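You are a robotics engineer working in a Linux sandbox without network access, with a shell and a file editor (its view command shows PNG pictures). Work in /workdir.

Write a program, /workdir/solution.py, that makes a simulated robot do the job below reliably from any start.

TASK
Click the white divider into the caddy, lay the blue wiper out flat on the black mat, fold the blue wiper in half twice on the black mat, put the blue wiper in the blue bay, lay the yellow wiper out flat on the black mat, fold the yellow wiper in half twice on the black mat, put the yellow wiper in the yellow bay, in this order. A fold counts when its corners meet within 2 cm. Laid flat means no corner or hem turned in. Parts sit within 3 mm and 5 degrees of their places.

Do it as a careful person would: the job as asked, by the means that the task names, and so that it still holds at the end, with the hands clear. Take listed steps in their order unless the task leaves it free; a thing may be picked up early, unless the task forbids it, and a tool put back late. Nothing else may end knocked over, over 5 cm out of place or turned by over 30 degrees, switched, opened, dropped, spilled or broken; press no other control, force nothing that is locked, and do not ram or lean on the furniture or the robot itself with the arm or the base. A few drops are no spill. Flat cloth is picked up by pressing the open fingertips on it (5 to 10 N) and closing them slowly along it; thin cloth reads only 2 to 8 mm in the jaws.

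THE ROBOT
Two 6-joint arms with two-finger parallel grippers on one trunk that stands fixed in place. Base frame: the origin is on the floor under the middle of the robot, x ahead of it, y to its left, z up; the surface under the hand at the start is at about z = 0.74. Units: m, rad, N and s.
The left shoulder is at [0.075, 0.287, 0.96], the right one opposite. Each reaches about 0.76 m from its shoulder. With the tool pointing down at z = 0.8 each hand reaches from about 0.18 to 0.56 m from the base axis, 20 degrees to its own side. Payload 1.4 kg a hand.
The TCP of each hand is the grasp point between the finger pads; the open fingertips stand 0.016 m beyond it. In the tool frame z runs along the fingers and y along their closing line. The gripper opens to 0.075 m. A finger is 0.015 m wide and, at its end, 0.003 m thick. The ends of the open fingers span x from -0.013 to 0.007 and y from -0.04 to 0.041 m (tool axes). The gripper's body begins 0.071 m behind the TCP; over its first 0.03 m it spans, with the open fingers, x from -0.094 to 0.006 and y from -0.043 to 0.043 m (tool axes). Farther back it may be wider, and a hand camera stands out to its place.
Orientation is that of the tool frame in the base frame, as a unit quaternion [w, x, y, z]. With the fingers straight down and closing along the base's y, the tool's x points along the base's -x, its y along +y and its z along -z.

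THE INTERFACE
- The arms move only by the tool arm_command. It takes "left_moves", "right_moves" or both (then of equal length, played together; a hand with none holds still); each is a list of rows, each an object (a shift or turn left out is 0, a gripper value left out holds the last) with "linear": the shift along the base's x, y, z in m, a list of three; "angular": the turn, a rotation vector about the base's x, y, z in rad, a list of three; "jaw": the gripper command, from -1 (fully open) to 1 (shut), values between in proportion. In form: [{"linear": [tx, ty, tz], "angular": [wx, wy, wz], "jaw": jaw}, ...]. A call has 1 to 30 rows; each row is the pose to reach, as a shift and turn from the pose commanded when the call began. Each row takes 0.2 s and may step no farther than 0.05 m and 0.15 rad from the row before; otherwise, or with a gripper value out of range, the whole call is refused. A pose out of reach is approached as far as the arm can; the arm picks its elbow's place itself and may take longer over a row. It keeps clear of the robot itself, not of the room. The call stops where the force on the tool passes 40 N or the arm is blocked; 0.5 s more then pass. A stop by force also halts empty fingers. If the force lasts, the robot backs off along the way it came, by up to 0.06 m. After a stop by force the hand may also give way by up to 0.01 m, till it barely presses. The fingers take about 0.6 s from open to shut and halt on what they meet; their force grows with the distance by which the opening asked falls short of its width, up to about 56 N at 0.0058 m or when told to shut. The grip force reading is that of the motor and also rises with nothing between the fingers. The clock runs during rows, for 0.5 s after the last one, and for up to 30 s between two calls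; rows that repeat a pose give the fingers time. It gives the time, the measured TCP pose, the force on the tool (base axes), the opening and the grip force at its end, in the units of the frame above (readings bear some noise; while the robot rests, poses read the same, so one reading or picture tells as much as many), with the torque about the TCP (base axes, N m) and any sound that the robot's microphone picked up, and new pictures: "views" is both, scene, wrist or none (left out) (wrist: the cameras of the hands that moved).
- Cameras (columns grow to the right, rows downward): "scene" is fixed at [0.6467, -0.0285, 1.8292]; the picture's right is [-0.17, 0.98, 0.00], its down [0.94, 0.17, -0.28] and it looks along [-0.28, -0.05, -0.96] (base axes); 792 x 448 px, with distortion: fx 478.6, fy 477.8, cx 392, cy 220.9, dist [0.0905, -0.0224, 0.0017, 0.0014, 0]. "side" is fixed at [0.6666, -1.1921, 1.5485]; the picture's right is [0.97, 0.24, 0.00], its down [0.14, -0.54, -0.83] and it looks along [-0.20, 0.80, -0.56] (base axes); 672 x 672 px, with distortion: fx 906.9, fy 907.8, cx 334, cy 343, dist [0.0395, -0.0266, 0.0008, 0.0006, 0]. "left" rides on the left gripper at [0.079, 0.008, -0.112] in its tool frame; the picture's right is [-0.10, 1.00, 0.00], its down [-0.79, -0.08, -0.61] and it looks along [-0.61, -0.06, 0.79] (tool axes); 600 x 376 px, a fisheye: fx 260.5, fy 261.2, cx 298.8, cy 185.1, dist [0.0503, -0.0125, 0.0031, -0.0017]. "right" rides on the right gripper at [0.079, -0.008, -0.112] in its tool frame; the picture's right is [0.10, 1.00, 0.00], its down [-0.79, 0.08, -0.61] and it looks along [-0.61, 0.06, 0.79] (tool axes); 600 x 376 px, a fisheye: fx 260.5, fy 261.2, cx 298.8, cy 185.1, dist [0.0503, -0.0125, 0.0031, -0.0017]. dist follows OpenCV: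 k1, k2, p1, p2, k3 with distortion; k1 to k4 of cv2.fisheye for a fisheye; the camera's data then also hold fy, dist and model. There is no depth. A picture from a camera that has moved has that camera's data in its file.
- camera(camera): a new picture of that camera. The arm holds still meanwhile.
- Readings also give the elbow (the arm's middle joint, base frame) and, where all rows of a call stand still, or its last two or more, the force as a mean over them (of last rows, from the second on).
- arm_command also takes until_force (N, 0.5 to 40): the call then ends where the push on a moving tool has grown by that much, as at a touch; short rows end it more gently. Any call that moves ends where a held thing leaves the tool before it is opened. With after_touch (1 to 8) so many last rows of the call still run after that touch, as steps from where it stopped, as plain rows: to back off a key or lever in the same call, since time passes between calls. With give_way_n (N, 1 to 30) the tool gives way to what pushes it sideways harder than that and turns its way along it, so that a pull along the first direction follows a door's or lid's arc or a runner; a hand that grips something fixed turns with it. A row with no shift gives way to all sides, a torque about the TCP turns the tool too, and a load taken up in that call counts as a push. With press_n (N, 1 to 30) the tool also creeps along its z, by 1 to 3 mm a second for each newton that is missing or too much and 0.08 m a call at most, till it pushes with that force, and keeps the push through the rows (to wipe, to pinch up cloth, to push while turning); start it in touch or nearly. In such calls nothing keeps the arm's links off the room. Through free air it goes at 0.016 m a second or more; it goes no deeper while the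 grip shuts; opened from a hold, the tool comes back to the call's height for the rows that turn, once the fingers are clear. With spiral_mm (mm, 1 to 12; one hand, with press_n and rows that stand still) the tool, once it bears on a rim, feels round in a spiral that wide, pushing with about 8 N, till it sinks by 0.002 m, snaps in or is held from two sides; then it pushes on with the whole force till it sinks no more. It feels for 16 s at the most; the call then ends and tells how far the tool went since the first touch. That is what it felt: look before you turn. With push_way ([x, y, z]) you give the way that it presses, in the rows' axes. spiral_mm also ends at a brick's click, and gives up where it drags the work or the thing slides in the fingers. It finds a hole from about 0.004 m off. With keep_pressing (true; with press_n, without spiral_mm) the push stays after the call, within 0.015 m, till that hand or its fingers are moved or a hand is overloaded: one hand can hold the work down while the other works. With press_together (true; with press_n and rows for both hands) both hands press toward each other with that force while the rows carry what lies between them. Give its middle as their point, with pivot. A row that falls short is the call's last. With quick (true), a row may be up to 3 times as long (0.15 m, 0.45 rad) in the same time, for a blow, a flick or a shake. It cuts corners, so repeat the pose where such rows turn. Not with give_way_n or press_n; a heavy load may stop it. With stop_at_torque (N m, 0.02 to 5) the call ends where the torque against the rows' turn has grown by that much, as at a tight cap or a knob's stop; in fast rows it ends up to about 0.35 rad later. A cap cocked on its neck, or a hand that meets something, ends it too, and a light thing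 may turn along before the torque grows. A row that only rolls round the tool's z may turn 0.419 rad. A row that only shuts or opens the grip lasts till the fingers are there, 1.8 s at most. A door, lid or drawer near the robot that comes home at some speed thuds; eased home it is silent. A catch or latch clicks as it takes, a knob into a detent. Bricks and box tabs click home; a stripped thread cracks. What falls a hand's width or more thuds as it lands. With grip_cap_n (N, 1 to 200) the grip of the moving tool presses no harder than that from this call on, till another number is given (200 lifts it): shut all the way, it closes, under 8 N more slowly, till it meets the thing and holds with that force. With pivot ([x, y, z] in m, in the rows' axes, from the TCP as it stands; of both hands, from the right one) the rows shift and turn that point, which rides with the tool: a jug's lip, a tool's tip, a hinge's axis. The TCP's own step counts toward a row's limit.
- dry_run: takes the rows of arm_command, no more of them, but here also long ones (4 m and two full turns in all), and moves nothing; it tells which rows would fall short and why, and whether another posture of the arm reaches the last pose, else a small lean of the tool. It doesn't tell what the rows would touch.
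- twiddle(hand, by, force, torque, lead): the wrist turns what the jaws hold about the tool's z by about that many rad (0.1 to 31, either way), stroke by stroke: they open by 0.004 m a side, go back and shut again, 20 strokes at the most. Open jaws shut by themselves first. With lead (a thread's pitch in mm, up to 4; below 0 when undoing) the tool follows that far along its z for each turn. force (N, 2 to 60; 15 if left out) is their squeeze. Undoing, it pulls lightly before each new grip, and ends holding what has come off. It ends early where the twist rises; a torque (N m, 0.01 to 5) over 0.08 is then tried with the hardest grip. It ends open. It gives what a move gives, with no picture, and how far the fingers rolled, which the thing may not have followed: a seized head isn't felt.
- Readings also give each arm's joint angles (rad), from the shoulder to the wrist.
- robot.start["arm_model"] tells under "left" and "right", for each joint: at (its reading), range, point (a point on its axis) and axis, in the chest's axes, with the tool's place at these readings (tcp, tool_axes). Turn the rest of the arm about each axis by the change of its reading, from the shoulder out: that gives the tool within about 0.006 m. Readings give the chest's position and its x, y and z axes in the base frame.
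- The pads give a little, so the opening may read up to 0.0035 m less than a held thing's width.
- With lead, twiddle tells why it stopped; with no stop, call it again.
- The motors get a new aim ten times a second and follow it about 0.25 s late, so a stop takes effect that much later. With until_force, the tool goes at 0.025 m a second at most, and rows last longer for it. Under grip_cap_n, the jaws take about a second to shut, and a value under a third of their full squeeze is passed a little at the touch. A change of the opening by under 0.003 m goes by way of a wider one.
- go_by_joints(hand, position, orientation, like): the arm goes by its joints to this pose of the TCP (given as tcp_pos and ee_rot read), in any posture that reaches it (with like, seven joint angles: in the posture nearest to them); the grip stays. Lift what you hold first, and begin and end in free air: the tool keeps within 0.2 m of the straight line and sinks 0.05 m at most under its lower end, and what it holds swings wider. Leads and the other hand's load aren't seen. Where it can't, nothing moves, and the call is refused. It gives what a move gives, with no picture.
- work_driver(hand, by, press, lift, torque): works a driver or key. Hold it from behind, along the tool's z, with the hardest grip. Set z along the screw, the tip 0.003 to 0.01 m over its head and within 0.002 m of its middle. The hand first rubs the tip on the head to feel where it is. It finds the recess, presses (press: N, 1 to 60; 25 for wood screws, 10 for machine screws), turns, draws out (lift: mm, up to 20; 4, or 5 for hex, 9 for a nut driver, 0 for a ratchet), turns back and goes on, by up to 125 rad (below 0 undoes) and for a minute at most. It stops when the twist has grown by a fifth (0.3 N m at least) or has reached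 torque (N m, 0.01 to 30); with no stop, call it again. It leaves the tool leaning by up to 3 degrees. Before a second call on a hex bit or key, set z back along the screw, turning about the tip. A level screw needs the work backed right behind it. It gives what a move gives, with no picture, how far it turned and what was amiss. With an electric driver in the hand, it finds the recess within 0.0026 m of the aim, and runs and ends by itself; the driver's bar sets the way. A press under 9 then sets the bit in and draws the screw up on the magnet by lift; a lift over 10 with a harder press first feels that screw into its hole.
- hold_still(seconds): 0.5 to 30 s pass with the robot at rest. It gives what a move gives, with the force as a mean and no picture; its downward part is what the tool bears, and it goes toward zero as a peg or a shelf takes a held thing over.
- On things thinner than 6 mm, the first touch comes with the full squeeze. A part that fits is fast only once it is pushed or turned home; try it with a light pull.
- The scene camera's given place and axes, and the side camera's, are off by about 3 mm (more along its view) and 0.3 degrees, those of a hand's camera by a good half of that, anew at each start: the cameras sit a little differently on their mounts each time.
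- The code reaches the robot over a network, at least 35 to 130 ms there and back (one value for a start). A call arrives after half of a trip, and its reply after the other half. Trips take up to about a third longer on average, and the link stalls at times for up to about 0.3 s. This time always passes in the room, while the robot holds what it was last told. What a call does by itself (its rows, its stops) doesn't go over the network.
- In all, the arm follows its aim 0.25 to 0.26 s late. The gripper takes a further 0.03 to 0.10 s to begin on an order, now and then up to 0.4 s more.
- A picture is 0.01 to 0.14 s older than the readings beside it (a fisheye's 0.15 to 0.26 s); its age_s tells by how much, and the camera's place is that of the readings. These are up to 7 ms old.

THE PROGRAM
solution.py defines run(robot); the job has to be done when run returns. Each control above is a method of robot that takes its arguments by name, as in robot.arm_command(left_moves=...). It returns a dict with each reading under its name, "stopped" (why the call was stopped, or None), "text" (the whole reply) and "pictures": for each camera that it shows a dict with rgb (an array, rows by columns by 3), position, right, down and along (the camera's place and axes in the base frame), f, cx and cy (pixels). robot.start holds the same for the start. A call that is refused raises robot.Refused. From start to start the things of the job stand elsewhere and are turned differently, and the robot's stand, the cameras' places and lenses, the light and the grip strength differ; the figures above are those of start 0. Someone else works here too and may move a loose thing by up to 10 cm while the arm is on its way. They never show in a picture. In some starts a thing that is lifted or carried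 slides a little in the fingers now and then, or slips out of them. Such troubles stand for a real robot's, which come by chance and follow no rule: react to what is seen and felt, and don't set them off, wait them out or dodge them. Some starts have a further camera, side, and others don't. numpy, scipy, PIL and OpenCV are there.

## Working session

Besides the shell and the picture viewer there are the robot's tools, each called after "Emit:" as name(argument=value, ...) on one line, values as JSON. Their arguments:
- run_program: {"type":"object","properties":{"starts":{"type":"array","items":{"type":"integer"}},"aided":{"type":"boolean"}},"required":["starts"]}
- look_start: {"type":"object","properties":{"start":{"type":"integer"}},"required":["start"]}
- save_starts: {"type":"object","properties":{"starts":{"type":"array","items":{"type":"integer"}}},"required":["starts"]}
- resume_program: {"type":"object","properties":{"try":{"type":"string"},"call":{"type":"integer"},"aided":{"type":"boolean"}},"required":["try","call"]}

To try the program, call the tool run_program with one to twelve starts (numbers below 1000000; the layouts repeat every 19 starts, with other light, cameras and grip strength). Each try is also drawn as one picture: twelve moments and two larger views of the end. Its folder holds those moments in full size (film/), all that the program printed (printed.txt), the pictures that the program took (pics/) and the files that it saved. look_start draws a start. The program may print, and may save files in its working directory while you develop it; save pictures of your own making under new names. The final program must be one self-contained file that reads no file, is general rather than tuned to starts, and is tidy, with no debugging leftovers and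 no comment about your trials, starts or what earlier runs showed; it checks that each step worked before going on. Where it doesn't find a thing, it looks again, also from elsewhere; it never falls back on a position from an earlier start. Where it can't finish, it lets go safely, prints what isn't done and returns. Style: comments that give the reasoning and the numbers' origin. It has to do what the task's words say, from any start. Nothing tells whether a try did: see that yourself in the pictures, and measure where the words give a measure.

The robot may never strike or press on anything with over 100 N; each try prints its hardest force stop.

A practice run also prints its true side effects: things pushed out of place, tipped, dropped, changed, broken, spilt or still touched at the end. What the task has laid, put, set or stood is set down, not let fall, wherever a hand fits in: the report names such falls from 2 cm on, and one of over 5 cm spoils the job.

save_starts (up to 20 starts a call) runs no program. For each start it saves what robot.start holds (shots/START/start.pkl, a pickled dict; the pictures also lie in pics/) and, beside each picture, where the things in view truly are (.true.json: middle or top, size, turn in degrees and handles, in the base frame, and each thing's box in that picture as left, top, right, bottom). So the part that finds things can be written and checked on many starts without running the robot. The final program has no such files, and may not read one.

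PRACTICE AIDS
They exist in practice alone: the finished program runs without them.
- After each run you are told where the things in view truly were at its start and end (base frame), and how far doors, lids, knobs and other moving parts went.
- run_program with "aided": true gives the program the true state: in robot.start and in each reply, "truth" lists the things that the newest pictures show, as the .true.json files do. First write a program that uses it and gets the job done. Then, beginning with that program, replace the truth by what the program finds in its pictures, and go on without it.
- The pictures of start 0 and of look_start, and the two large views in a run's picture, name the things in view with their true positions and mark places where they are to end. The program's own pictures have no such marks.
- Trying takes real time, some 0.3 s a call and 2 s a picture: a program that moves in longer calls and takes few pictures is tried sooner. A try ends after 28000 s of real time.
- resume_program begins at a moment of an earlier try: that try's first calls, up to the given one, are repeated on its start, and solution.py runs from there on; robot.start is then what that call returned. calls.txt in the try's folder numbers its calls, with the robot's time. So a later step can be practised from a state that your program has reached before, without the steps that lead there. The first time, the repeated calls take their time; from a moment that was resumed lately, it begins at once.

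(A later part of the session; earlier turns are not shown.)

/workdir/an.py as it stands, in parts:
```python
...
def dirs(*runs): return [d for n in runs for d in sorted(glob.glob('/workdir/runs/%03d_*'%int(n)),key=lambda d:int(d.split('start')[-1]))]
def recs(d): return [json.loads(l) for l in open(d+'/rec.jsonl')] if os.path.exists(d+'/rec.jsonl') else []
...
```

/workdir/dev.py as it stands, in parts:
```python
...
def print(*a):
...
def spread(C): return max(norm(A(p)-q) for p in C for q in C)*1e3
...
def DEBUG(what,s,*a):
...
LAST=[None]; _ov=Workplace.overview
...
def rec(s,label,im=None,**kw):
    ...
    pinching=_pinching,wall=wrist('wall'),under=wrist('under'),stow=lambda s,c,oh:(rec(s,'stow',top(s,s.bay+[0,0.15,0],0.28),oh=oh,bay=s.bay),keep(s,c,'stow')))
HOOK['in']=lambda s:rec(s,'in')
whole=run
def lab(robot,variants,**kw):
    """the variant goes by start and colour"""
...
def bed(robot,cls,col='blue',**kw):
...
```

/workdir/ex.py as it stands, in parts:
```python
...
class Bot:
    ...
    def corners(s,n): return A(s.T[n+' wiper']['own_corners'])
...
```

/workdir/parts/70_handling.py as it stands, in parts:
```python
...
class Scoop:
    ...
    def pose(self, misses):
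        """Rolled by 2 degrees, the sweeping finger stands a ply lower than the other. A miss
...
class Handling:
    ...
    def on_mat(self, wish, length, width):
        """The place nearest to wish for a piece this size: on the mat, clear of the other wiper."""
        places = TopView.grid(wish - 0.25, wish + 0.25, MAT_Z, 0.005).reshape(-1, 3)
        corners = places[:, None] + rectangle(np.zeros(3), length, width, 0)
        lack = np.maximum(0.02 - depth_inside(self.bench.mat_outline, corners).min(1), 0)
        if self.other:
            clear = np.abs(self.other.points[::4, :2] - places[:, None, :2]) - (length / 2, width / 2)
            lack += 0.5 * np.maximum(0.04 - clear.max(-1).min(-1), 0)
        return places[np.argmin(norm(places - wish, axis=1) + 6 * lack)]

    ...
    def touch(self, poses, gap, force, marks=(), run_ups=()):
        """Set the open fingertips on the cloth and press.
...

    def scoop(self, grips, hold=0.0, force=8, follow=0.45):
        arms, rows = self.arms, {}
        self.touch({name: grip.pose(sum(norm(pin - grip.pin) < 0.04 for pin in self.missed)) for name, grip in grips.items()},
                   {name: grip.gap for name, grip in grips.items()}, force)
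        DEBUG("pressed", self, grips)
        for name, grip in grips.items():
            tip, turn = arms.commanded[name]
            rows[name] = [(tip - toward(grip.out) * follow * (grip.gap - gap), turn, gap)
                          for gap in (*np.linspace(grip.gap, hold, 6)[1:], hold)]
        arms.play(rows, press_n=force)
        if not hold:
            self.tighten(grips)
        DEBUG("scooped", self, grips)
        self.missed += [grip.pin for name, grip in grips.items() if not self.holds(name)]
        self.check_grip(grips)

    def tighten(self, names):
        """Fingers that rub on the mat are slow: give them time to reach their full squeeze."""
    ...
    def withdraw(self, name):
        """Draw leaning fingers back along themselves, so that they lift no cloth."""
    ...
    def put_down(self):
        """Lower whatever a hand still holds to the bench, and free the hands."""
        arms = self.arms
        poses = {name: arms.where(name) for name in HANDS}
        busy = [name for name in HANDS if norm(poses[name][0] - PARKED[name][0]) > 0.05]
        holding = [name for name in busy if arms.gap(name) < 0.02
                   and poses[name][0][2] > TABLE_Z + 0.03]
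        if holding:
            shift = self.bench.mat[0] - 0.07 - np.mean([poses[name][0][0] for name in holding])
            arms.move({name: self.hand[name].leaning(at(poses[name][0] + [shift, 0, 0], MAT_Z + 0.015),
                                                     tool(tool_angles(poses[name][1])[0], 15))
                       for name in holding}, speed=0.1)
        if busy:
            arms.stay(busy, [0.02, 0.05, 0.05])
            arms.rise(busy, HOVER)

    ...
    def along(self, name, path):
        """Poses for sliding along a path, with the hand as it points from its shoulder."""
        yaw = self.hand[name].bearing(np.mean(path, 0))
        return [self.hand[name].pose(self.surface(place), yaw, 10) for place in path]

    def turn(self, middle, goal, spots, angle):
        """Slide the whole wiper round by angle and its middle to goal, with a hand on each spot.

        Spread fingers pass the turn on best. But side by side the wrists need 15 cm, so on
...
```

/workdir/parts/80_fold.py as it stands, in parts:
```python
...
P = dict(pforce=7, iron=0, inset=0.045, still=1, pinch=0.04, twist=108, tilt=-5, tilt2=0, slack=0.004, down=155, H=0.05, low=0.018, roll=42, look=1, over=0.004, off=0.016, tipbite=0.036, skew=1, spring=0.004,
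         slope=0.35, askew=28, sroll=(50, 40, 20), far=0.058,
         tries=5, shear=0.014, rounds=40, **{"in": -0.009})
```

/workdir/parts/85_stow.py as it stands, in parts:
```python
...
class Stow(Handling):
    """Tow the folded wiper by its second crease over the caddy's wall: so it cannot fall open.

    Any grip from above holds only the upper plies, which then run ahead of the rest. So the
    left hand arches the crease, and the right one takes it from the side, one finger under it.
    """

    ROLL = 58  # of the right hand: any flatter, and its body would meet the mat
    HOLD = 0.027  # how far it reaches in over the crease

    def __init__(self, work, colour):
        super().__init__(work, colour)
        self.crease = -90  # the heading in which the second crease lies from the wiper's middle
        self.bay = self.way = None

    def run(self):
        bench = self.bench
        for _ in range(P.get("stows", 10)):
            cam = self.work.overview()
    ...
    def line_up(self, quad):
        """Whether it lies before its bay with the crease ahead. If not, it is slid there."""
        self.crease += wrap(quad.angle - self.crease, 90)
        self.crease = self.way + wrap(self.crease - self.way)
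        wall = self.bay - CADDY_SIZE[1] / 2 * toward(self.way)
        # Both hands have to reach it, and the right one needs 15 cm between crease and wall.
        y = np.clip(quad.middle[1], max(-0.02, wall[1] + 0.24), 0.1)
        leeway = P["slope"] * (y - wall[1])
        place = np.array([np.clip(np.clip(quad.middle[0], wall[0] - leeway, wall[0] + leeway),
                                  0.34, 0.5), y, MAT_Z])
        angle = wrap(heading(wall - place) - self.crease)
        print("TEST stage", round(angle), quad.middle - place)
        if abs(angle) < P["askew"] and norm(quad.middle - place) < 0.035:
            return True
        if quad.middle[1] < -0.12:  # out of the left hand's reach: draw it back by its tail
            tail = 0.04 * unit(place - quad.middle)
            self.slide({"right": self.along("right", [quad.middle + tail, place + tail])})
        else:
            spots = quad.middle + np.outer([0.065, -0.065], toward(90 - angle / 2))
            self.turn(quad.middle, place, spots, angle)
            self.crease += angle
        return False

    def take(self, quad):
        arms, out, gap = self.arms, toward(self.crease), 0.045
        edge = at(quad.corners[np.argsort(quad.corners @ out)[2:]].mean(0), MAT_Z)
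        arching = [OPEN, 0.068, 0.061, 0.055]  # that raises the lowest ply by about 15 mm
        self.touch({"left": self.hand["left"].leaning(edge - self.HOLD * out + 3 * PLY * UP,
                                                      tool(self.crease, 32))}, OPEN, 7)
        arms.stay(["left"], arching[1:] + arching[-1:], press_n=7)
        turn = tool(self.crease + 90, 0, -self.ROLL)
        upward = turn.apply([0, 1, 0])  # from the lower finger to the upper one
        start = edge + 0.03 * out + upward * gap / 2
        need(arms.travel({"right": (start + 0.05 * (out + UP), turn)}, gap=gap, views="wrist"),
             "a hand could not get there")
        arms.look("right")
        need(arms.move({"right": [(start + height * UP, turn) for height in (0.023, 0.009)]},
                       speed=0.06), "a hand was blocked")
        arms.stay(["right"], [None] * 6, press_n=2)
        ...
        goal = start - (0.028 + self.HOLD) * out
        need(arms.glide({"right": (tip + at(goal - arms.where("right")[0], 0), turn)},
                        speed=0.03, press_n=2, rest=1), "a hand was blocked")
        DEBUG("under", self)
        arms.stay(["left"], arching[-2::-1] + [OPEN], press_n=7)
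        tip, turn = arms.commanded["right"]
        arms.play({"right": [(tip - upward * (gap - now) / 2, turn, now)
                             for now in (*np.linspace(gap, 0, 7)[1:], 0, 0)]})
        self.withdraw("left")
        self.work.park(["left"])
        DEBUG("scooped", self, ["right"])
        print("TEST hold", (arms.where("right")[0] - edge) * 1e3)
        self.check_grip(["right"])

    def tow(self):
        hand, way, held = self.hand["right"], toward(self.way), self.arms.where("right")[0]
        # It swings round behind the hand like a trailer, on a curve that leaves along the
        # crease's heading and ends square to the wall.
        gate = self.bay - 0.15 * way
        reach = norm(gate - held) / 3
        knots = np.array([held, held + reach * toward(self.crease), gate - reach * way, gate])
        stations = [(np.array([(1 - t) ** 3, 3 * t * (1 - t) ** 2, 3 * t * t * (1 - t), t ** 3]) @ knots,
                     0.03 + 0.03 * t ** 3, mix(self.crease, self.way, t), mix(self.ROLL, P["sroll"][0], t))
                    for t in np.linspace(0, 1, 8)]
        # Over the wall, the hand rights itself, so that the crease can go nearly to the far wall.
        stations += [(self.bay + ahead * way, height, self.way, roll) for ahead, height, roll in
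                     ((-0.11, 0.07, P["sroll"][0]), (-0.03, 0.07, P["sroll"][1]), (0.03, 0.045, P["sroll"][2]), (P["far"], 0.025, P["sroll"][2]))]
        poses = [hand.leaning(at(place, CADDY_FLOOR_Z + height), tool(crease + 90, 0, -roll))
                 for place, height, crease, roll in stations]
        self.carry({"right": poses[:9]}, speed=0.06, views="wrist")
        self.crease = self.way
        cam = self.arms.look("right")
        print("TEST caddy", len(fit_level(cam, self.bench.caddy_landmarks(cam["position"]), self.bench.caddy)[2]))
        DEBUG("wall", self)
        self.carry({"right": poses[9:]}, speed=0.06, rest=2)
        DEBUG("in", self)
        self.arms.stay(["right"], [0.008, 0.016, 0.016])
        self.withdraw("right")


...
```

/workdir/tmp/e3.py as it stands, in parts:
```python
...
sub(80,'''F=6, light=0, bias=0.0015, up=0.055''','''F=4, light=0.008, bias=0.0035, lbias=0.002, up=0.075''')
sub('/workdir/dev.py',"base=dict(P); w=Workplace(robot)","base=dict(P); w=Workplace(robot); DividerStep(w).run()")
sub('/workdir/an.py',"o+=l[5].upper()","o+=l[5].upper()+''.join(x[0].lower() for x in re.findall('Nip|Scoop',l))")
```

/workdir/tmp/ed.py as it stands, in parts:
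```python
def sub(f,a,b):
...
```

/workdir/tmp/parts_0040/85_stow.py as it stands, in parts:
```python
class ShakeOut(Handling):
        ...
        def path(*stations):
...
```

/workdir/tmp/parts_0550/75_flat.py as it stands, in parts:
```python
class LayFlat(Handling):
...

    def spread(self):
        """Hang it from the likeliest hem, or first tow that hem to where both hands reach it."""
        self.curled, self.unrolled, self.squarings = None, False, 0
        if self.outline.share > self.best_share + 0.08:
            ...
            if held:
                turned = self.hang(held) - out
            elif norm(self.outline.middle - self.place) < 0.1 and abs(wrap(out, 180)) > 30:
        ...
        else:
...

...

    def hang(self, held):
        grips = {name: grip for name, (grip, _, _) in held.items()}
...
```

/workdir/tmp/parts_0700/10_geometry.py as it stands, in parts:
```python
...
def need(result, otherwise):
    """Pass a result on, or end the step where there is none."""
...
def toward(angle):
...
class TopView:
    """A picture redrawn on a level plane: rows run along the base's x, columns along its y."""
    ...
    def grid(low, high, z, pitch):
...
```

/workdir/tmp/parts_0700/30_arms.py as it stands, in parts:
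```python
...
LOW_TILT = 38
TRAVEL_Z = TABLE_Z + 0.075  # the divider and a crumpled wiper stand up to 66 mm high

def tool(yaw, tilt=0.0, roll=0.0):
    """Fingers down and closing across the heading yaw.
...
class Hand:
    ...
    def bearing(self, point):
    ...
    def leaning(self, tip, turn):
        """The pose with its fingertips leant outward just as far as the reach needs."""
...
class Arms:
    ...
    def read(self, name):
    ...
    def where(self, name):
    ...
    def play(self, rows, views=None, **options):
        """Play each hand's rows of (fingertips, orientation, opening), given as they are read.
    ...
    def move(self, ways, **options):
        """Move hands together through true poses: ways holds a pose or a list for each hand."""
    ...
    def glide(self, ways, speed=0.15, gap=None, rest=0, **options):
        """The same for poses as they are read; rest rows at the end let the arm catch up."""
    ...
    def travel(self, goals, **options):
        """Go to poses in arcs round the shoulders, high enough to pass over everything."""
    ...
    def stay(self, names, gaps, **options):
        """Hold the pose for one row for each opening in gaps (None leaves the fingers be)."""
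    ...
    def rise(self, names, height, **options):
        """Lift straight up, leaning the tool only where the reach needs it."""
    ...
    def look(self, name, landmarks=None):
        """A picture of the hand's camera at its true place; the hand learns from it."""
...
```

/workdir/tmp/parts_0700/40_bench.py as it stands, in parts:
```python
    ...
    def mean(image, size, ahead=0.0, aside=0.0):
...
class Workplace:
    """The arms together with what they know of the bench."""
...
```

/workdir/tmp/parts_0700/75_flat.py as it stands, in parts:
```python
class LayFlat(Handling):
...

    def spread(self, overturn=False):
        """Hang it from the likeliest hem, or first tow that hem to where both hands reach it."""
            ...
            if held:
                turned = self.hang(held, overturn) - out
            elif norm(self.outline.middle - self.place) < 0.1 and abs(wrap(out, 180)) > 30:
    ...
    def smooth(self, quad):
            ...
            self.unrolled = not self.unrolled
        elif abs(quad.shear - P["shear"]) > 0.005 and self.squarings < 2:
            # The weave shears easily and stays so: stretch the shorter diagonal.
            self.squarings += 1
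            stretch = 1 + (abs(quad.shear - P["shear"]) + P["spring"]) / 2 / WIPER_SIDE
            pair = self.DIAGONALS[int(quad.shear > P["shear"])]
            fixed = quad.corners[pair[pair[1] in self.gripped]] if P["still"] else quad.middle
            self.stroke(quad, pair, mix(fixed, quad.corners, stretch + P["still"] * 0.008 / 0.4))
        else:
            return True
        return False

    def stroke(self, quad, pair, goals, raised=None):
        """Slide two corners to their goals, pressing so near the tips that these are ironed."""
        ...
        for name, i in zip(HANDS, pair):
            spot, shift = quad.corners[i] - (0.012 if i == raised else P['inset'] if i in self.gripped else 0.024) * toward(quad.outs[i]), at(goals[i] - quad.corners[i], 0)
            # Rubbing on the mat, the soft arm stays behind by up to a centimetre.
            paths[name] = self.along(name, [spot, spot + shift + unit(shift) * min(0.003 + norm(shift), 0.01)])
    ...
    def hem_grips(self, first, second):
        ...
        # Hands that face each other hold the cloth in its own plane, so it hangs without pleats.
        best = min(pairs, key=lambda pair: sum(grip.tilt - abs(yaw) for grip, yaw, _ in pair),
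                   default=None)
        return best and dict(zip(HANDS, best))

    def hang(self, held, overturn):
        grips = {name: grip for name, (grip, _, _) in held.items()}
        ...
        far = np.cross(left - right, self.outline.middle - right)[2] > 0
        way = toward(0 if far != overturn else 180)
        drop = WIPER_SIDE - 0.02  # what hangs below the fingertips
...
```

```bash
cd /workdir; cp -r parts tmp/parts_0745; cd tmp; cat > e1.py <<'E'
from ed import sub
sub(70,'''        places = TopView.grid(wish - 0.25, wish + 0.25, MAT_Z, 0.005).reshape(-1, 3)
''','''        places = TopView.grid(wish - [0.005, 0.25, 0], wish + 0.25, MAT_Z, 0.005).reshape(-1, 3)
''')
sub(70,'''        yaw = self.hand[name].bearing(np.mean(path, 0))
        return [self''','''        yaw = self.hand[name].bearing(np.mean(path, 0))
        # The camera stands 10 cm behind the fingertips: near the trunk it is turned aside.
        aside = np.degrees(np.arccos(np.clip((np.min(path, 0)[0] - CLEAR_OF_TRUNK) / 0.1, 0, 1)))
        if abs(yaw) < aside:
            yaw = aside * SIDE[name] * (1 if yaw * SIDE[name] > 15 else -1)
        return [self''')
sub(30,'''TRAVEL_Z =''','''CLEAR_OF_TRUNK = 0.215  # the least x for the middle of a hand's camera
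TRAVEL_Z =''')
sub(70,'''        if busy:
            arms.stay(busy, [0.02, 0.05, 0.05])
            arms.rise(busy, HOVER)''','''        shut = [name for name in busy if arms.gap(name) < 0.02]
        if shut:
            arms.stay(shut, [0.02, 0.04, 0.04])
        if busy:
            arms.rise(busy, HOVER)''')
sub(70,'''    def scoop(self, grips, hold=0.0, force=8, follow=0.45):
        arms, rows = self.arms, {}
        self.touch({name: grip.pose(sum(norm(pin - grip.pin) < 0.04 for pin in self.missed)) for name, grip in grips.items()},
                   {name: grip.gap for name, grip in grips.items()}, force)
''','''    def scoop(self, grips):
        arms, rows = self.arms, {}
        self.touch({name: grip.pose(sum(norm(pin - grip.pin) < 0.04 for pin in self.missed))
                    for name, grip in grips.items()},
                   {name: grip.gap for name, grip in grips.items()}, 8)
''')
sub(70,'''            rows[name] = [(tip - toward(grip.out) * follow * (grip.gap - gap), turn, gap)
                          for gap in (*np.linspace(grip.gap, hold, 6)[1:], hold)]
        arms.play(rows, press_n=force)
        if not hold:
            self.tighten(grips)
''','''            # The hand follows by nearly half the closing, so that the pinning finger stays put.
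            rows[name] = [(tip - toward(grip.out) * 0.45 * (grip.gap - gap), turn, gap)
                          for gap in (*np.linspace(grip.gap, 0, 6)[1:], 0)]
        arms.play(rows, press_n=8)
        self.tighten(grips)
''')
sub(75,'def spread(self, overturn=False)','def spread(self)')
sub(75,'self.hang(held, overturn)','self.hang(held)')
sub(75,'def hang(self, held, overturn)','def hang(self, held)')
sub(75,'toward(0 if far != overturn else 180)','toward(0 if far else 180)')
sub(75,'''        best = min(pairs, key=lambda pair: sum(grip.tilt - abs(yaw) for grip, yaw, _ in pair),
                   default=None)''','''        # A grip over the very tip comes last, since it may bend that tip for good.
        best = min(pairs, default=None, key=lambda pair: sum(
            grip.tilt + np.interp(abs(yaw), (0, 45, 90), (90, 120, 0)) for grip, yaw, _ in pair))''')
sub(75,'''        elif abs(quad.shear - P["shear"]) > 0.005 and self.squarings < 2:''','''        elif abs(quad.shear - P["shear"]) > 0.008 + 0.002 * self.squarings and self.squarings < 3:''')
sub(75,'''            stretch = 1 + (abs(quad.shear - P["shear"]) + P["spring"]) / 2 / WIPER_SIDE
            pair = self.DIAGONALS[int(quad.shear > P["shear"])]
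            fixed = quad.corners[pair[pair[1] in self.gripped]] if P["still"] else quad.middle
            self.stroke(quad, pair, mix(fixed, quad.corners, stretch + P["still"] * 0.008 / 0.4))
''','''            pair = self.DIAGONALS[int(quad.shear > P["shear"])]
            fixed = pair[pair[1] in self.gripped]
            # Some of it springs back, and an arm that draws inward falls short of its aim.
            extra = abs(quad.shear - P["shear"]) + (0.017 if fixed in self.HEMS[0] else 0.007)
            self.stroke(quad, pair, mix(quad.corners[fixed], quad.corners, 1 + extra / 2 / WIPER_SIDE))
''')
sub(75,'''            spot, shift = quad.corners[i] - (0.012 if i == raised else P['inset'] if i in self.gripped else 0.024) * toward(quad.outs[i]), at(goals[i] - quad.corners[i], 0)
''','''            curled = i in self.gripped or quad.bluntness[i] > 0.024
            inset = 0.012 if i == raised else 0.045 if curled else 0.024
            spot = quad.corners[i] - inset * toward(quad.outs[i])
            shift = at(goals[i] - quad.corners[i], 0)
''')
sub(80,'slope=0.35, askew=28','slope=0.45, askew=32, lift=0.003')
sub(80,'far=0.058','far=0.054')
sub(80,'shear=0.014','shear=0.013')
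sub(85,'0.34, 0.5), y','0.34, 0.46), y')
sub(85,'''        arms, out, gap = self.arms, toward(self.crease), 0.045
''','''        arms, out = self.arms, toward(self.crease)
''')
s=open('/workdir/parts/85_stow.py').read(); i=s.index('        turn = tool(self.crease + 90, 0, -self.ROLL)'); j=s.index('        self.withdraw("left")')
sub(85,s[i:j],'''        under = self.reach_under(edge, out)
        DEBUG("under", self)
        if not under:
            self.withdraw("right")
        arms.stay(["left"], arching[-2::-1] + [OPEN], press_n=7)
        need(under, "the finger did not get under it")
        tip, turn = arms.commanded["right"]  # as the jaws shut, the lower finger is to stay put
        arms.play({"right": [(tip - turn.apply([0, (self.GAP - gap) / 2, 0]), turn, gap)
                             for gap in (*np.linspace(self.GAP, 0, 7)[1:], 0, 0)]})
''')
sub(85,'''    def tow(self):''','''    def reach_under(self, edge, out):
        """Feel for the mat with the lower finger, then slide it in just clear, lest it dig in."""
        arms = self.arms
        _, turn = self.hand["right"].leaning(edge + 0.04 * (out + UP),
                                             tool(self.crease + 90, 0, -self.ROLL))
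        start = edge + 0.03 * out + turn.apply([0, self.GAP / 2, 0])
        if not arms.travel({"right": self.hand["right"].leaning(start + 0.05 * (out + UP), turn)},
                           gap=self.GAP, views="wrist"):
            return False
        arms.look("right")
        if not arms.move({"right": [(start + height * UP, turn) for height in (0.023, 0.009)]},
                         speed=0.06):
            return False
        arms.stay(["right"], [None] * 6, press_n=2)
        tip, turn = arms.commanded["right"]
        inward = at(start - (0.028 + self.HOLD) * out - arms.where("right")[0], 0)
        return arms.glide({"right": [(tip + P["lift"] * UP + share * inward, turn) for share in (0, 1)]},
                          speed=0.03, rest=1)

    def tow(self):''')
sub(85,'''    HOLD = 0.027  # how far it reaches in over the crease
''','''    HOLD = 0.027  # how far it reaches in over the crease
    GAP = 0.045  # so far open, its upper finger passes over the arch
''')
sub('/workdir/dev.py',"HOOK['in']=lambda s:rec(s,'in')","HOOK['in']=lambda s:rec(s,'in')\nHOOK['hung1']=lambda s:rec(s,'hung1')")
E
python3 e1.py; cd ..; cat > solution.py <<'E'
import sys; sys.path[:0]=['/workdir','/workdir/tmp']
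from dev import *
@guard
def run(robot):
    bed(robot,Stow).run()
E
python3 -c "import solution"
```

```text
(no output)
```

Emit:
resume_program(try="265_start178", call=65, aided=true)

```text
start 178: the program ran to its end; ended at 277 s after 23 calls; force stops 0; side effects: none; picture: runs/277_start178/film.png
truly, at the start (base frame, m): white divider middle [0.396, -0.275, 0.771], turned 0.0 degrees; blue wiper middle [0.325, 0.29, 0.763], its own corners [[0.246, 0.356, 0.741], [0.298, 0.286, 0.741], [0.316, 0.213, 0.741], [0.419, 0.348, 0.744]], 26% lying open; black mat top [0.47, -0.04, 0.743], turned -90.0 degrees; blue bay top [0.356, -0.41, 0.744], turned -90.0 degrees; yellow wiper middle [0.635, 0.287, 0.757], its own corners [[0.626, 0.358, 0.741], [0.681, 0.268, 0.741], [0.664, 0.173, 0.745], [0.512, 0.341, 0.741]], 35% lying open; yellow bay top [0.544, -0.41, 0.744], turned -90.0 degrees; wiper caddy middle [0.45, -0.41, 0.758], turned -90.0 degrees
truly, at the end (base frame, m): white divider middle [0.45, -0.41, 0.775], turned -90.0 degrees; blue wiper middle [0.36, -0.415, 0.748], its own corners [[0.423, -0.347, 0.745], [0.424, -0.346, 0.757], [0.421, -0.341, 0.754], [0.422, -0.346, 0.746]], 26% lying open; black mat top [0.47, -0.04, 0.743], turned -90.0 degrees; blue bay top [0.356, -0.41, 0.744], turned -90.0 degrees; yellow wiper middle [0.635, 0.287, 0.757], its own corners [[0.626, 0.358, 0.741], [0.681, 0.268, 0.741], [0.664, 0.173, 0.745], [0.512, 0.341, 0.741]], 35% lying open; yellow bay top [0.544, -0.41, 0.744], turned -90.0 degrees; wiper caddy middle [0.45, -0.41, 0.758], turned -90.0 degrees
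```

```bash
cd /workdir; grep -v "look\|REC" runs/277*/log.txt | cut -c1-170; python3 - <<'E'
from an import *
print([(r['l'],round(spread(r['C']))) for r in recs(dirs(277)[0])])
E
```

```text
TEST stage -10 [0.     0.     0.0025]
#3 take/touch/travel/glide t228(+13.9) | l [0.4182, 0.0125, 0.8327] F[-2.44, 1.32, 0.3] gap 74.9 g0
TEST still 0.0 0.16
#4 take/touch/glide t230(+2.0) | l [0.4212, 0.0155, 0.7672] F[-0.4, 0.1, 1.7] gap 74.9 g0
#5 take/touch/stay t231(+1.8) | l [0.4205, 0.0139, 0.7608] F[-2.85, 2.33, 6.36] gap 74.9 g0
#6 take/stay t234(+2.5) | l [0.4227, 0.0104, 0.7603] F[-0.52, 1.79, 9.34] gap 53.6 g2
#7 e/reach_under/travel/glide t239(+5.0) | r [0.4147, -0.1075, 0.8209] F[-1.31, 0.28, 0.71] gap 45.2 g0
#8 take/reach_under/glide t241(+2.0) | r [0.4167, -0.0552, 0.7792] F[-2.6, -0.3, 1.4] gap 45.2 g0
#9 take/reach_under/stay t242(+1.7) | r [0.4169, -0.0545, 0.7743] F[-1.86, -1.77, 3.49] gap 44.9 g0
#10 take/reach_under/glide t245(+2.8) | r [0.4179, -0.0089, 0.774] F[-3.0, -13.8, 6.1] gap 45.0 g0
#12 take/stay t247(+1.4) | l [0.4255, 0.0119, 0.7606] F[0.6, 3.18, 9.41] gap 74.9 g0
#13 take t249(+2.2) | r [0.4188, -0.0125, 0.7577] F[0.23, -0.51, 2.49] gap 3.0 g58
#14 take/withdraw/glide t251(+1.8) | l [0.4233, 0.053, 0.8122] F[0.7, -1.5, 0.2] gap 75.0 g0
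#15 take/park/travel/glide t257(+5.9) | l [0.1078, 0.5678, 0.9415] F[-0.7, -0.85, -0.09] gap 75.0 g0
TEST hold [ 1.176  26.3209  9.6935]
#17 tow/carry/glide t263(+6.6) | r [0.3499, -0.2693, 0.8148] F[-3.4, 2.1, 2.0] gap 2.9 g58
#18 tow/carry/glide t265(+2.0) | r [0.3501, -0.3102, 0.8255] F[-1.32, 1.01, -0.02] gap 2.9 g58
TEST caddy 83
#20 tow/carry/glide t270(+4.3) | r [0.3484, -0.4598, 0.7805] F[-2.09, 2.53, 1.59] gap 2.9 g58
#21 tow/stay t271(+1.6) | r [0.3491, -0.462, 0.78] F[-1.06, 1.11, 0.72] gap 15.7 g0
#22 tow/withdraw/glide t273(+1.7) | r [0.3505, -0.4886, 0.8426] F[0.4, 0.1, 0.0] gap 15.7 g0
#23 overview/park/travel/glide t277(+4.0) | r [0.1156, -0.5607, 0.9409] F[0.15, -1.23, -0.34] gap 15.7 g0
[('stow', 12), ('under', 13), ('scoop_r', 13), ('wall', 11), ('in', 12), ('stow', 12)]
```

```bash
cd /workdir; cat >> dev.py <<'E'
T0=time.time()
class TimeError(Exception): pass
def ov(s):
    if time.time()-T0>P.get('cap',1140): raise TimeError()
    LAST[0]=_ov(s); return LAST[0]
Workplace.overview=ov
E
cat > solution.py <<'E'
import sys; sys.path[:0]=['/workdir','/workdir/tmp']
from dev import *
@guard
def run(robot):
    lab(robot,[dict(pinch=0.04,skew=1,lift=0.003),dict(pinch=0.035,skew=-1,lift=0.005)],tries=3,rounds=24)
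E
python3 -c "import solution"
```

```text
(no output)
```

Emit:
run_program(starts=[195,197,198,199,200,201,202,203,204,205,206,207], aided=true)

```text
start 195: the program ran to its end; ended at 737 s after 227 calls; force stops 0; side effects: none; picture: runs/278_start195/film.png
truly, at the start (base frame, m): white divider middle [0.347, -0.28, 0.771], turned 1.0 degrees; blue wiper middle [0.259, 0.297, 0.759], its own corners [[0.196, 0.389, 0.741], [0.236, 0.291, 0.741], [0.297, 0.195, 0.741], [0.31, 0.388, 0.743]], 31% lying open; black mat top [0.42, -0.04, 0.743], turned -90.0 degrees; blue bay top [0.306, -0.41, 0.744], turned -90.0 degrees; yellow wiper middle [0.544, 0.201, 0.758], its own corners [[0.528, 0.255, 0.746], [0.593, 0.209, 0.741], [0.62, 0.108, 0.745], [0.427, 0.216, 0.741]], 33% lying open; yellow bay top [0.494, -0.41, 0.744], turned -90.0 degrees; wiper caddy middle [0.4, -0.41, 0.758], turned -90.0 degrees
truly, at the end (base frame, m): white divider middle [0.4, -0.41, 0.775], turned -90.0 degrees; blue wiper middle [0.429, -0.028, 0.749], its own corners [[0.461, 0.095, 0.744], [0.441, 0.062, 0.748], [0.505, -0.158, 0.752], [0.503, -0.149, 0.755]], 46% lying open; black mat top [0.42, -0.04, 0.743], turned -90.0 degrees; blue bay top [0.306, -0.41, 0.744], turned -90.0 degrees; yellow wiper middle [0.544, 0.201, 0.758], its own corners [[0.528, 0.255, 0.746], [0.593, 0.209, 0.741], [0.62, 0.109, 0.746], [0.427, 0.214, 0.741]], 32% lying open; yellow bay top [0.494, -0.41, 0.744], turned -90.0 degrees; wiper caddy middle [0.4, -0.41, 0.758], turned -90.0 degrees

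start 197: the program ran to its end; ended at 780 s after 246 calls; force stops 0; side effects: none; picture: runs/278_start197/film.png
truly, at the start (base frame, m): white divider middle [0.396, -0.275, 0.771], turned 0.0 degrees; blue wiper middle [0.325, 0.29, 0.763], its own corners [[0.246, 0.356, 0.741], [0.298, 0.286, 0.741], [0.316, 0.213, 0.741], [0.419, 0.348, 0.744]], 26% lying open; black mat top [0.47, -0.04, 0.743], turned -90.0 degrees; blue bay top [0.356, -0.41, 0.744], turned -90.0 degrees; yellow wiper middle [0.635, 0.287, 0.757], its own corners [[0.626, 0.358, 0.741], [0.681, 0.268, 0.741], [0.664, 0.173, 0.745], [0.512, 0.341, 0.741]], 35% lying open; yellow bay top [0.544, -0.41, 0.744], turned -90.0 degrees; wiper caddy middle [0.45, -0.41, 0.758], turned -90.0 degrees
truly, at the end (base frame, m): white divider middle [0.45, -0.41, 0.775], turned -90.0 degrees; blue wiper middle [0.421, -0.008, 0.752], its own corners [[0.479, -0.082, 0.754], [0.462, 0.164, 0.741], [0.399, 0.069, 0.75], [0.412, -0.167, 0.744]], 59% lying open; black mat top [0.47, -0.04, 0.743], turned -90.0 degrees; blue bay top [0.356, -0.41, 0.744], turned -90.0 degrees; yellow wiper middle [0.635, 0.287, 0.757], its own corners [[0.626, 0.358, 0.741], [0.681, 0.268, 0.741], [0.664, 0.173, 0.745], [0.512, 0.341, 0.741]], 35% lying open; yellow bay top [0.544, -0.41, 0.744], turned -90.0 degrees; wiper caddy middle [0.45, -0.41, 0.758], turned -90.0 degrees

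start 198: the program ran to its end; ended at 1011 s after 325 calls; force stops 0; side effects: none; picture: runs/278_start198/film.png
truly, at the start (base frame, m): white divider middle [0.345, -0.264, 0.771], turned 7.0 degrees; blue wiper middle [0.308, 0.305, 0.761], its own corners [[0.249, 0.395, 0.741], [0.286, 0.303, 0.741], [0.305, 0.217, 0.741], [0.375, 0.382, 0.743]], 28% lying open; black mat top [0.47, -0.04, 0.743], turned -90.0 degrees; blue bay top [0.356, -0.41, 0.744], turned -90.0 degrees; yellow wiper middle [0.604, 0.276, 0.757], its own corners [[0.594, 0.358, 0.741], [0.662, 0.286, 0.741], [0.656, 0.169, 0.743], [0.496, 0.314, 0.741]], 33% lying open; yellow bay top [0.544, -0.41, 0.744], turned -90.0 degrees; wiper caddy middle [0.45, -0.41, 0.758], turned -90.0 degrees
truly, at the end (base frame, m): white divider middle [0.45, -0.41, 0.775], turned -90.0 degrees; blue wiper middle [0.364, -0.419, 0.748], its own corners [[0.428, -0.349, 0.745], [0.429, -0.354, 0.762], [0.426, -0.35, 0.761], [0.419, -0.355, 0.746]], 26% lying open; black mat top [0.47, -0.04, 0.743], turned -90.0 degrees; blue bay top [0.356, -0.41, 0.744], turned -90.0 degrees; yellow wiper middle [0.364, -0.02, 0.746], its own corners [[0.42, 0.132, 0.75], [0.429, 0.102, 0.745], [0.411, -0.174, 0.744], [0.438, -0.146, 0.753]], 52% lying open; yellow bay top [0.544, -0.41, 0.744], turned -90.0 degrees; wiper caddy middle [0.45, -0.41, 0.758], turned -90.0 degrees
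EXC

start 199: the program ran to its end; ended at 149 s after 31 calls; force stops 0; side effects: none; picture: runs/278_start199/film.png
truly, at the start (base frame, m): white divider middle [0.377, -0.279, 0.771], turned -4.0 degrees; blue wiper middle [0.295, 0.271, 0.76], its own corners [[0.241, 0.359, 0.741], [0.261, 0.258, 0.741], [0.294, 0.175, 0.741], [0.361, 0.342, 0.743]], 31% lying open; black mat top [0.42, -0.04, 0.743], turned -90.0 degrees; blue bay top [0.306, -0.41, 0.744], turned -90.0 degrees; yellow wiper middle [0.573, 0.25, 0.757], its own corners [[0.564, 0.323, 0.741], [0.629, 0.239, 0.741], [0.614, 0.137, 0.744], [0.459, 0.299, 0.741]], 35% lying open; yellow bay top [0.494, -0.41, 0.744], turned -90.0 degrees; wiper caddy middle [0.4, -0.41, 0.758], turned -90.0 degrees
truly, at the end (base frame, m): white divider middle [0.404, -0.394, 0.765], turned -56.0 degrees; blue wiper middle [0.295, 0.271, 0.76], its own corners [[0.241, 0.359, 0.741], [0.261, 0.258, 0.741], [0.294, 0.175, 0.741], [0.361, 0.342, 0.743]], 31% lying open; black mat top [0.42, -0.04, 0.743], turned -90.0 degrees; blue bay top [0.306, -0.41, 0.744], turned -90.0 degrees; yellow wiper middle [0.573, 0.25, 0.757], its own corners [[0.564, 0.323, 0.741], [0.629, 0.239, 0.741], [0.614, 0.137, 0.744], [0.459, 0.299, 0.741]], 35% lying open; yellow bay top [0.494, -0.41, 0.744], turned -90.0 degrees; folded blue t-shirt middle [0.402, 0.851, 0.769], turned -89.0 degrees; folded blue t-shirt middle [0.41, 0.842, 0.749], turned -91.0 degrees
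EXC

start 200: the program ran to its end; ended at 916 s after 282 calls; force stops 0; side effects: none; picture: runs/278_start200/film.png
truly, at the start (base frame, m): white divider middle [0.292, -0.375, 0.771], turned -179.0 degrees; blue wiper middle [0.279, 0.178, 0.761], its own corners [[0.22, 0.261, 0.741], [0.244, 0.174, 0.741], [0.274, 0.081, 0.741], [0.348, 0.257, 0.743]], 31% lying open; black mat top [0.42, -0.14, 0.743], turned -90.0 degrees; blue bay top [0.306, -0.51, 0.744], turned -90.0 degrees; yellow wiper middle [0.552, 0.156, 0.757], its own corners [[0.547, 0.228, 0.741], [0.605, 0.148, 0.741], [0.592, 0.043, 0.744], [0.429, 0.215, 0.741]], 36% lying open; yellow bay top [0.494, -0.51, 0.744], turned -90.0 degrees; wiper caddy middle [0.4, -0.51, 0.758], turned -90.0 degrees
truly, at the end (base frame, m): white divider middle [0.4, -0.51, 0.775], turned 90.0 degrees; blue wiper middle [0.417, -0.128, 0.754], its own corners [[0.377, -0.246, 0.744], [0.477, -0.191, 0.748], [0.447, 0.04, 0.744], [0.456, -0.171, 0.744]], 34% lying open; black mat top [0.42, -0.14, 0.743], turned -90.0 degrees; blue bay top [0.306, -0.51, 0.744], turned -90.0 degrees; yellow wiper middle [0.552, 0.156, 0.757], its own corners [[0.547, 0.228, 0.741], [0.605, 0.148, 0.741], [0.592, 0.043, 0.744], [0.429, 0.215, 0.741]], 36% lying open; yellow bay top [0.494, -0.51, 0.744], turned -90.0 degrees; wiper caddy middle [0.4, -0.51, 0.758], turned -90.0 degrees

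start 201: the program ran to its end; ended at 891 s after 279 calls; force stops 0; side effects: none; picture: runs/278_start201/film.png
truly, at the start (base frame, m): white divider middle [0.37, -0.22, 0.771], turned 0.0 degrees; blue wiper middle [0.295, 0.321, 0.76], its own corners [[0.241, 0.409, 0.741], [0.261, 0.308, 0.741], [0.294, 0.225, 0.741], [0.361, 0.392, 0.743]], 31% lying open; black mat top [0.42, 0.01, 0.743], turned -90.0 degrees; blue bay top [0.306, -0.36, 0.744], turned -90.0 degrees; yellow wiper middle [0.557, 0.359, 0.758], its own corners [[0.553, 0.424, 0.742], [0.609, 0.351, 0.741], [0.625, 0.281, 0.741], [0.429, 0.354, 0.741]], 32% lying open; yellow bay top [0.494, -0.36, 0.744], turned -90.0 degrees; wiper caddy middle [0.4, -0.36, 0.758], turned -90.0 degrees
truly, at the end (base frame, m): white divider middle [0.4, -0.36, 0.775], turned -90.0 degrees; blue wiper middle [0.435, -0.004, 0.753], its own corners [[0.47, -0.033, 0.744], [0.471, 0.14, 0.744], [0.351, 0.074, 0.748], [0.448, -0.16, 0.744]], 50% lying open; black mat top [0.42, 0.01, 0.743], turned -90.0 degrees; blue bay top [0.306, -0.36, 0.744], turned -90.0 degrees; yellow wiper middle [0.557, 0.359, 0.758], its own corners [[0.553, 0.424, 0.742], [0.609, 0.351, 0.741], [0.625, 0.281, 0.741], [0.429, 0.354, 0.741]], 32% lying open; yellow bay top [0.494, -0.36, 0.744], turned -90.0 degrees; wiper caddy middle [0.4, -0.36, 0.758], turned -90.0 degrees

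start 202: the program ran to its end; ended at 876 s after 271 calls; force stops 0; side effects: none; picture: runs/278_start202/film.png
truly, at the start (base frame, m): white divider middle [0.416, -0.331, 0.771], turned -1.0 degrees; blue wiper middle [0.315, 0.232, 0.76], its own corners [[0.25, 0.313, 0.741], [0.281, 0.217, 0.741], [0.328, 0.131, 0.741], [0.38, 0.312, 0.743]], 30% lying open; black mat top [0.47, -0.09, 0.743], turned -90.0 degrees; blue bay top [0.356, -0.46, 0.744], turned -90.0 degrees; yellow wiper middle [0.609, 0.187, 0.757], its own corners [[0.594, 0.265, 0.741], [0.663, 0.197, 0.741], [0.684, 0.088, 0.747], [0.467, 0.2, 0.741]], 38% lying open; yellow bay top [0.544, -0.46, 0.744], turned -90.0 degrees; wiper caddy middle [0.45, -0.46, 0.758], turned -90.0 degrees
truly, at the end (base frame, m): white divider middle [0.45, -0.46, 0.775], turned -90.0 degrees; blue wiper middle [0.365, -0.467, 0.748], its own corners [[0.427, -0.397, 0.745], [0.43, -0.397, 0.755], [0.43, -0.394, 0.753], [0.425, -0.396, 0.746]], 27% lying open; black mat top [0.47, -0.09, 0.743], turned -90.0 degrees; blue bay top [0.356, -0.46, 0.744], turned -90.0 degrees; yellow wiper middle [0.56, -0.465, 0.748], its own corners [[0.632, -0.41, 0.745], [0.632, -0.405, 0.749], [0.634, -0.403, 0.758], [0.634, -0.407, 0.759]], 26% lying open; yellow bay top [0.544, -0.46, 0.744], turned -90.0 degrees; wiper caddy middle [0.45, -0.46, 0.758], turned -90.0 degrees; folded blue t-shirt middle [0.452, 0.801, 0.769], turned -89.0 degrees; folded blue t-shirt middle [0.46, 0.792, 0.749], turned -91.0 degrees

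start 203: the program ran to its end; ended at 1009 s after 327 calls; force stops 0; side effects: none; picture: runs/278_start203/film.png
truly, at the start (base frame, m): white divider middle [0.445, -0.379, 0.771], turned -2.0 degrees; blue wiper middle [0.338, 0.187, 0.762], its own corners [[0.276, 0.274, 0.741], [0.312, 0.191, 0.741], [0.335, 0.076, 0.744], [0.413, 0.261, 0.743]], 30% lying open; black mat top [0.47, -0.14, 0.743], turned -90.0 degrees; blue bay top [0.356, -0.51, 0.744], turned -90.0 degrees; yellow wiper middle [0.592, 0.119, 0.759], its own corners [[0.548, 0.188, 0.741], [0.638, 0.135, 0.741], [0.677, 0.041, 0.744], [0.482, 0.132, 0.741]], 33% lying open; yellow bay top [0.544, -0.51, 0.744], turned -90.0 degrees; wiper caddy middle [0.45, -0.51, 0.758], turned -90.0 degrees
truly, at the end (base frame, m): white divider middle [0.45, -0.51, 0.775], turned -90.0 degrees; blue wiper middle [0.365, -0.518, 0.748], its own corners [[0.432, -0.448, 0.755], [0.429, -0.454, 0.769], [0.428, -0.451, 0.748], [0.418, -0.464, 0.754]], 26% lying open; black mat top [0.47, -0.14, 0.743], turned -90.0 degrees; blue bay top [0.356, -0.51, 0.744], turned -90.0 degrees; yellow wiper middle [0.421, -0.029, 0.748], its own corners [[0.485, 0.043, 0.744], [0.49, 0.034, 0.751], [0.492, 0.037, 0.752], [0.486, 0.035, 0.744]], 27% lying open; yellow bay top [0.544, -0.51, 0.744], turned -90.0 degrees; folded blue t-shirt middle [0.452, 0.751, 0.769], turned -89.0 degrees; folded blue t-shirt middle [0.46, 0.742, 0.749], turned -91.0 degrees
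EXC

start 204: the program ran to its end; ended at 483 s after 155 calls; force stops 0; side effects: none; picture: runs/278_start204/film.png
truly, at the start (base frame, m): white divider middle [0.412, -0.226, 0.771], turned 3.0 degrees; blue wiper middle [0.345, 0.321, 0.76], its own corners [[0.291, 0.409, 0.741], [0.311, 0.308, 0.741], [0.344, 0.225, 0.741], [0.411, 0.392, 0.743]], 31% lying open; black mat top [0.47, 0.01, 0.743], turned -90.0 degrees; blue bay top [0.356, -0.36, 0.744], turned -90.0 degrees; yellow wiper middle [0.646, 0.305, 0.756], its own corners [[0.602, 0.373, 0.741], [0.701, 0.328, 0.741], [0.721, 0.206, 0.741], [0.52, 0.295, 0.741]], 36% lying open; yellow bay top [0.544, -0.36, 0.744], turned -90.0 degrees; wiper caddy middle [0.45, -0.36, 0.758], turned -90.0 degrees
truly, at the end (base frame, m): white divider middle [0.45, -0.36, 0.775], turned -90.0 degrees; blue wiper middle [0.362, -0.366, 0.748], its own corners [[0.432, -0.302, 0.745], [0.428, -0.301, 0.753], [0.431, -0.296, 0.753], [0.431, -0.298, 0.746]], 27% lying open; black mat top [0.47, 0.01, 0.743], turned -90.0 degrees; blue bay top [0.356, -0.36, 0.744], turned -90.0 degrees; yellow wiper middle [0.554, -0.366, 0.748], its own corners [[0.623, -0.305, 0.745], [0.621, -0.302, 0.745], [0.626, -0.297, 0.75], [0.626, -0.305, 0.752]], 26% lying open; yellow bay top [0.544, -0.36, 0.744], turned -90.0 degrees; wiper caddy middle [0.45, -0.36, 0.758], turned -90.0 degrees

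start 205: the program ran to its end; ended at 850 s after 270 calls; force stops 0; side effects: none; picture: runs/278_start205/film.png
truly, at the start (base frame, m): white divider middle [0.467, -0.18, 0.771], turned 1.0 degrees; blue wiper middle [0.324, 0.369, 0.762], its own corners [[0.258, 0.447, 0.741], [0.296, 0.369, 0.741], [0.311, 0.278, 0.741], [0.401, 0.44, 0.743]], 28% lying open; black mat top [0.47, 0.06, 0.743], turned -90.0 degrees; blue bay top [0.356, -0.31, 0.744], turned -90.0 degrees; yellow wiper middle [0.583, 0.338, 0.759], its own corners [[0.56, 0.401, 0.741], [0.643, 0.337, 0.741], [0.662, 0.262, 0.744], [0.449, 0.335, 0.741]], 33% lying open; yellow bay top [0.544, -0.31, 0.744], turned -90.0 degrees; wiper caddy middle [0.45, -0.31, 0.758], turned -90.0 degrees
truly, at the end (base frame, m): white divider middle [0.45, -0.31, 0.775], turned -90.0 degrees; blue wiper middle [0.42, 0.042, 0.753], its own corners [[0.45, -0.001, 0.744], [0.454, 0.221, 0.744], [0.429, 0.076, 0.744], [0.441, -0.087, 0.744]], 56% lying open; black mat top [0.47, 0.06, 0.743], turned -90.0 degrees; blue bay top [0.356, -0.31, 0.744], turned -90.0 degrees; yellow wiper middle [0.583, 0.337, 0.759], its own corners [[0.56, 0.401, 0.741], [0.643, 0.337, 0.741], [0.662, 0.262, 0.744], [0.448, 0.331, 0.741]], 33% lying open; yellow bay top [0.544, -0.31, 0.744], turned -90.0 degrees

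start 206: the program ran to its end; ended at 1048 s after 339 calls; force stops 0; side effects: none; picture: runs/278_start206/film.png
truly, at the start (base frame, m): white divider middle [0.431, -0.219, 0.771], turned 173.0 degrees; blue wiper middle [0.395, 0.321, 0.76], its own corners [[0.341, 0.409, 0.741], [0.361, 0.308, 0.741], [0.394, 0.225, 0.741], [0.461, 0.392, 0.743]], 31% lying open; black mat top [0.52, 0.01, 0.743], turned -90.0 degrees; blue bay top [0.406, -0.36, 0.744], turned -90.0 degrees; yellow wiper middle [0.65, 0.353, 0.756], its own corners [[0.616, 0.405, 0.741], [0.701, 0.343, 0.741], [0.724, 0.242, 0.741], [0.527, 0.358, 0.741]], 36% lying open; yellow bay top [0.594, -0.36, 0.744], turned -90.0 degrees; wiper caddy middle [0.5, -0.36, 0.758], turned -90.0 degrees
truly, at the end (base frame, m): white divider middle [0.5, -0.36, 0.775], turned 90.0 degrees; blue wiper middle [0.412, -0.369, 0.748], its own corners [[0.48, -0.302, 0.745], [0.474, -0.301, 0.757], [0.469, -0.296, 0.757], [0.473, -0.306, 0.746]], 26% lying open; black mat top [0.52, 0.01, 0.743], turned -90.0 degrees; blue bay top [0.406, -0.36, 0.744], turned -90.0 degrees; yellow wiper middle [0.457, 0.001, 0.75], its own corners [[0.444, 0.079, 0.744], [0.504, 0.139, 0.76], [0.475, -0.048, 0.744], [0.462, -0.115, 0.744]], 54% lying open; yellow bay top [0.594, -0.36, 0.744], turned -90.0 degrees
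EXC

start 207: the program ran to its end; ended at 776 s after 248 calls; force stops 0; side effects: none; picture: runs/278_start207/film.png
truly, at the start (base frame, m): white divider middle [0.452, -0.275, 0.771], turned -2.0 degrees; blue wiper middle [0.337, 0.274, 0.761], its own corners [[0.282, 0.363, 0.744], [0.301, 0.276, 0.741], [0.338, 0.164, 0.741], [0.394, 0.344, 0.741]], 28% lying open; black mat top [0.47, -0.04, 0.743], turned -90.0 degrees; blue bay top [0.356, -0.41, 0.744], turned -90.0 degrees; yellow wiper middle [0.576, 0.238, 0.759], its own corners [[0.556, 0.306, 0.741], [0.645, 0.237, 0.741], [0.648, 0.158, 0.747], [0.471, 0.238, 0.743]], 32% lying open; yellow bay top [0.544, -0.41, 0.744], turned -90.0 degrees; wiper caddy middle [0.45, -0.41, 0.758], turned -90.0 degrees
truly, at the end (base frame, m): white divider middle [0.45, -0.41, 0.775], turned -90.0 degrees; blue wiper middle [0.365, -0.415, 0.748], its own corners [[0.431, -0.342, 0.758], [0.427, -0.345, 0.745], [0.429, -0.347, 0.745], [0.433, -0.35, 0.759]], 26% lying open; black mat top [0.47, -0.04, 0.743], turned -90.0 degrees; blue bay top [0.356, -0.41, 0.744], turned -90.0 degrees; yellow wiper middle [0.56, -0.42, 0.748], its own corners [[0.632, -0.363, 0.745], [0.632, -0.363, 0.747], [0.634, -0.359, 0.757], [0.63, -0.366, 0.763]], 26% lying open; yellow bay top [0.544, -0.41, 0.744], turned -90.0 degrees; wiper caddy middle [0.45, -0.41, 0.758], turned -90.0 degrees
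```

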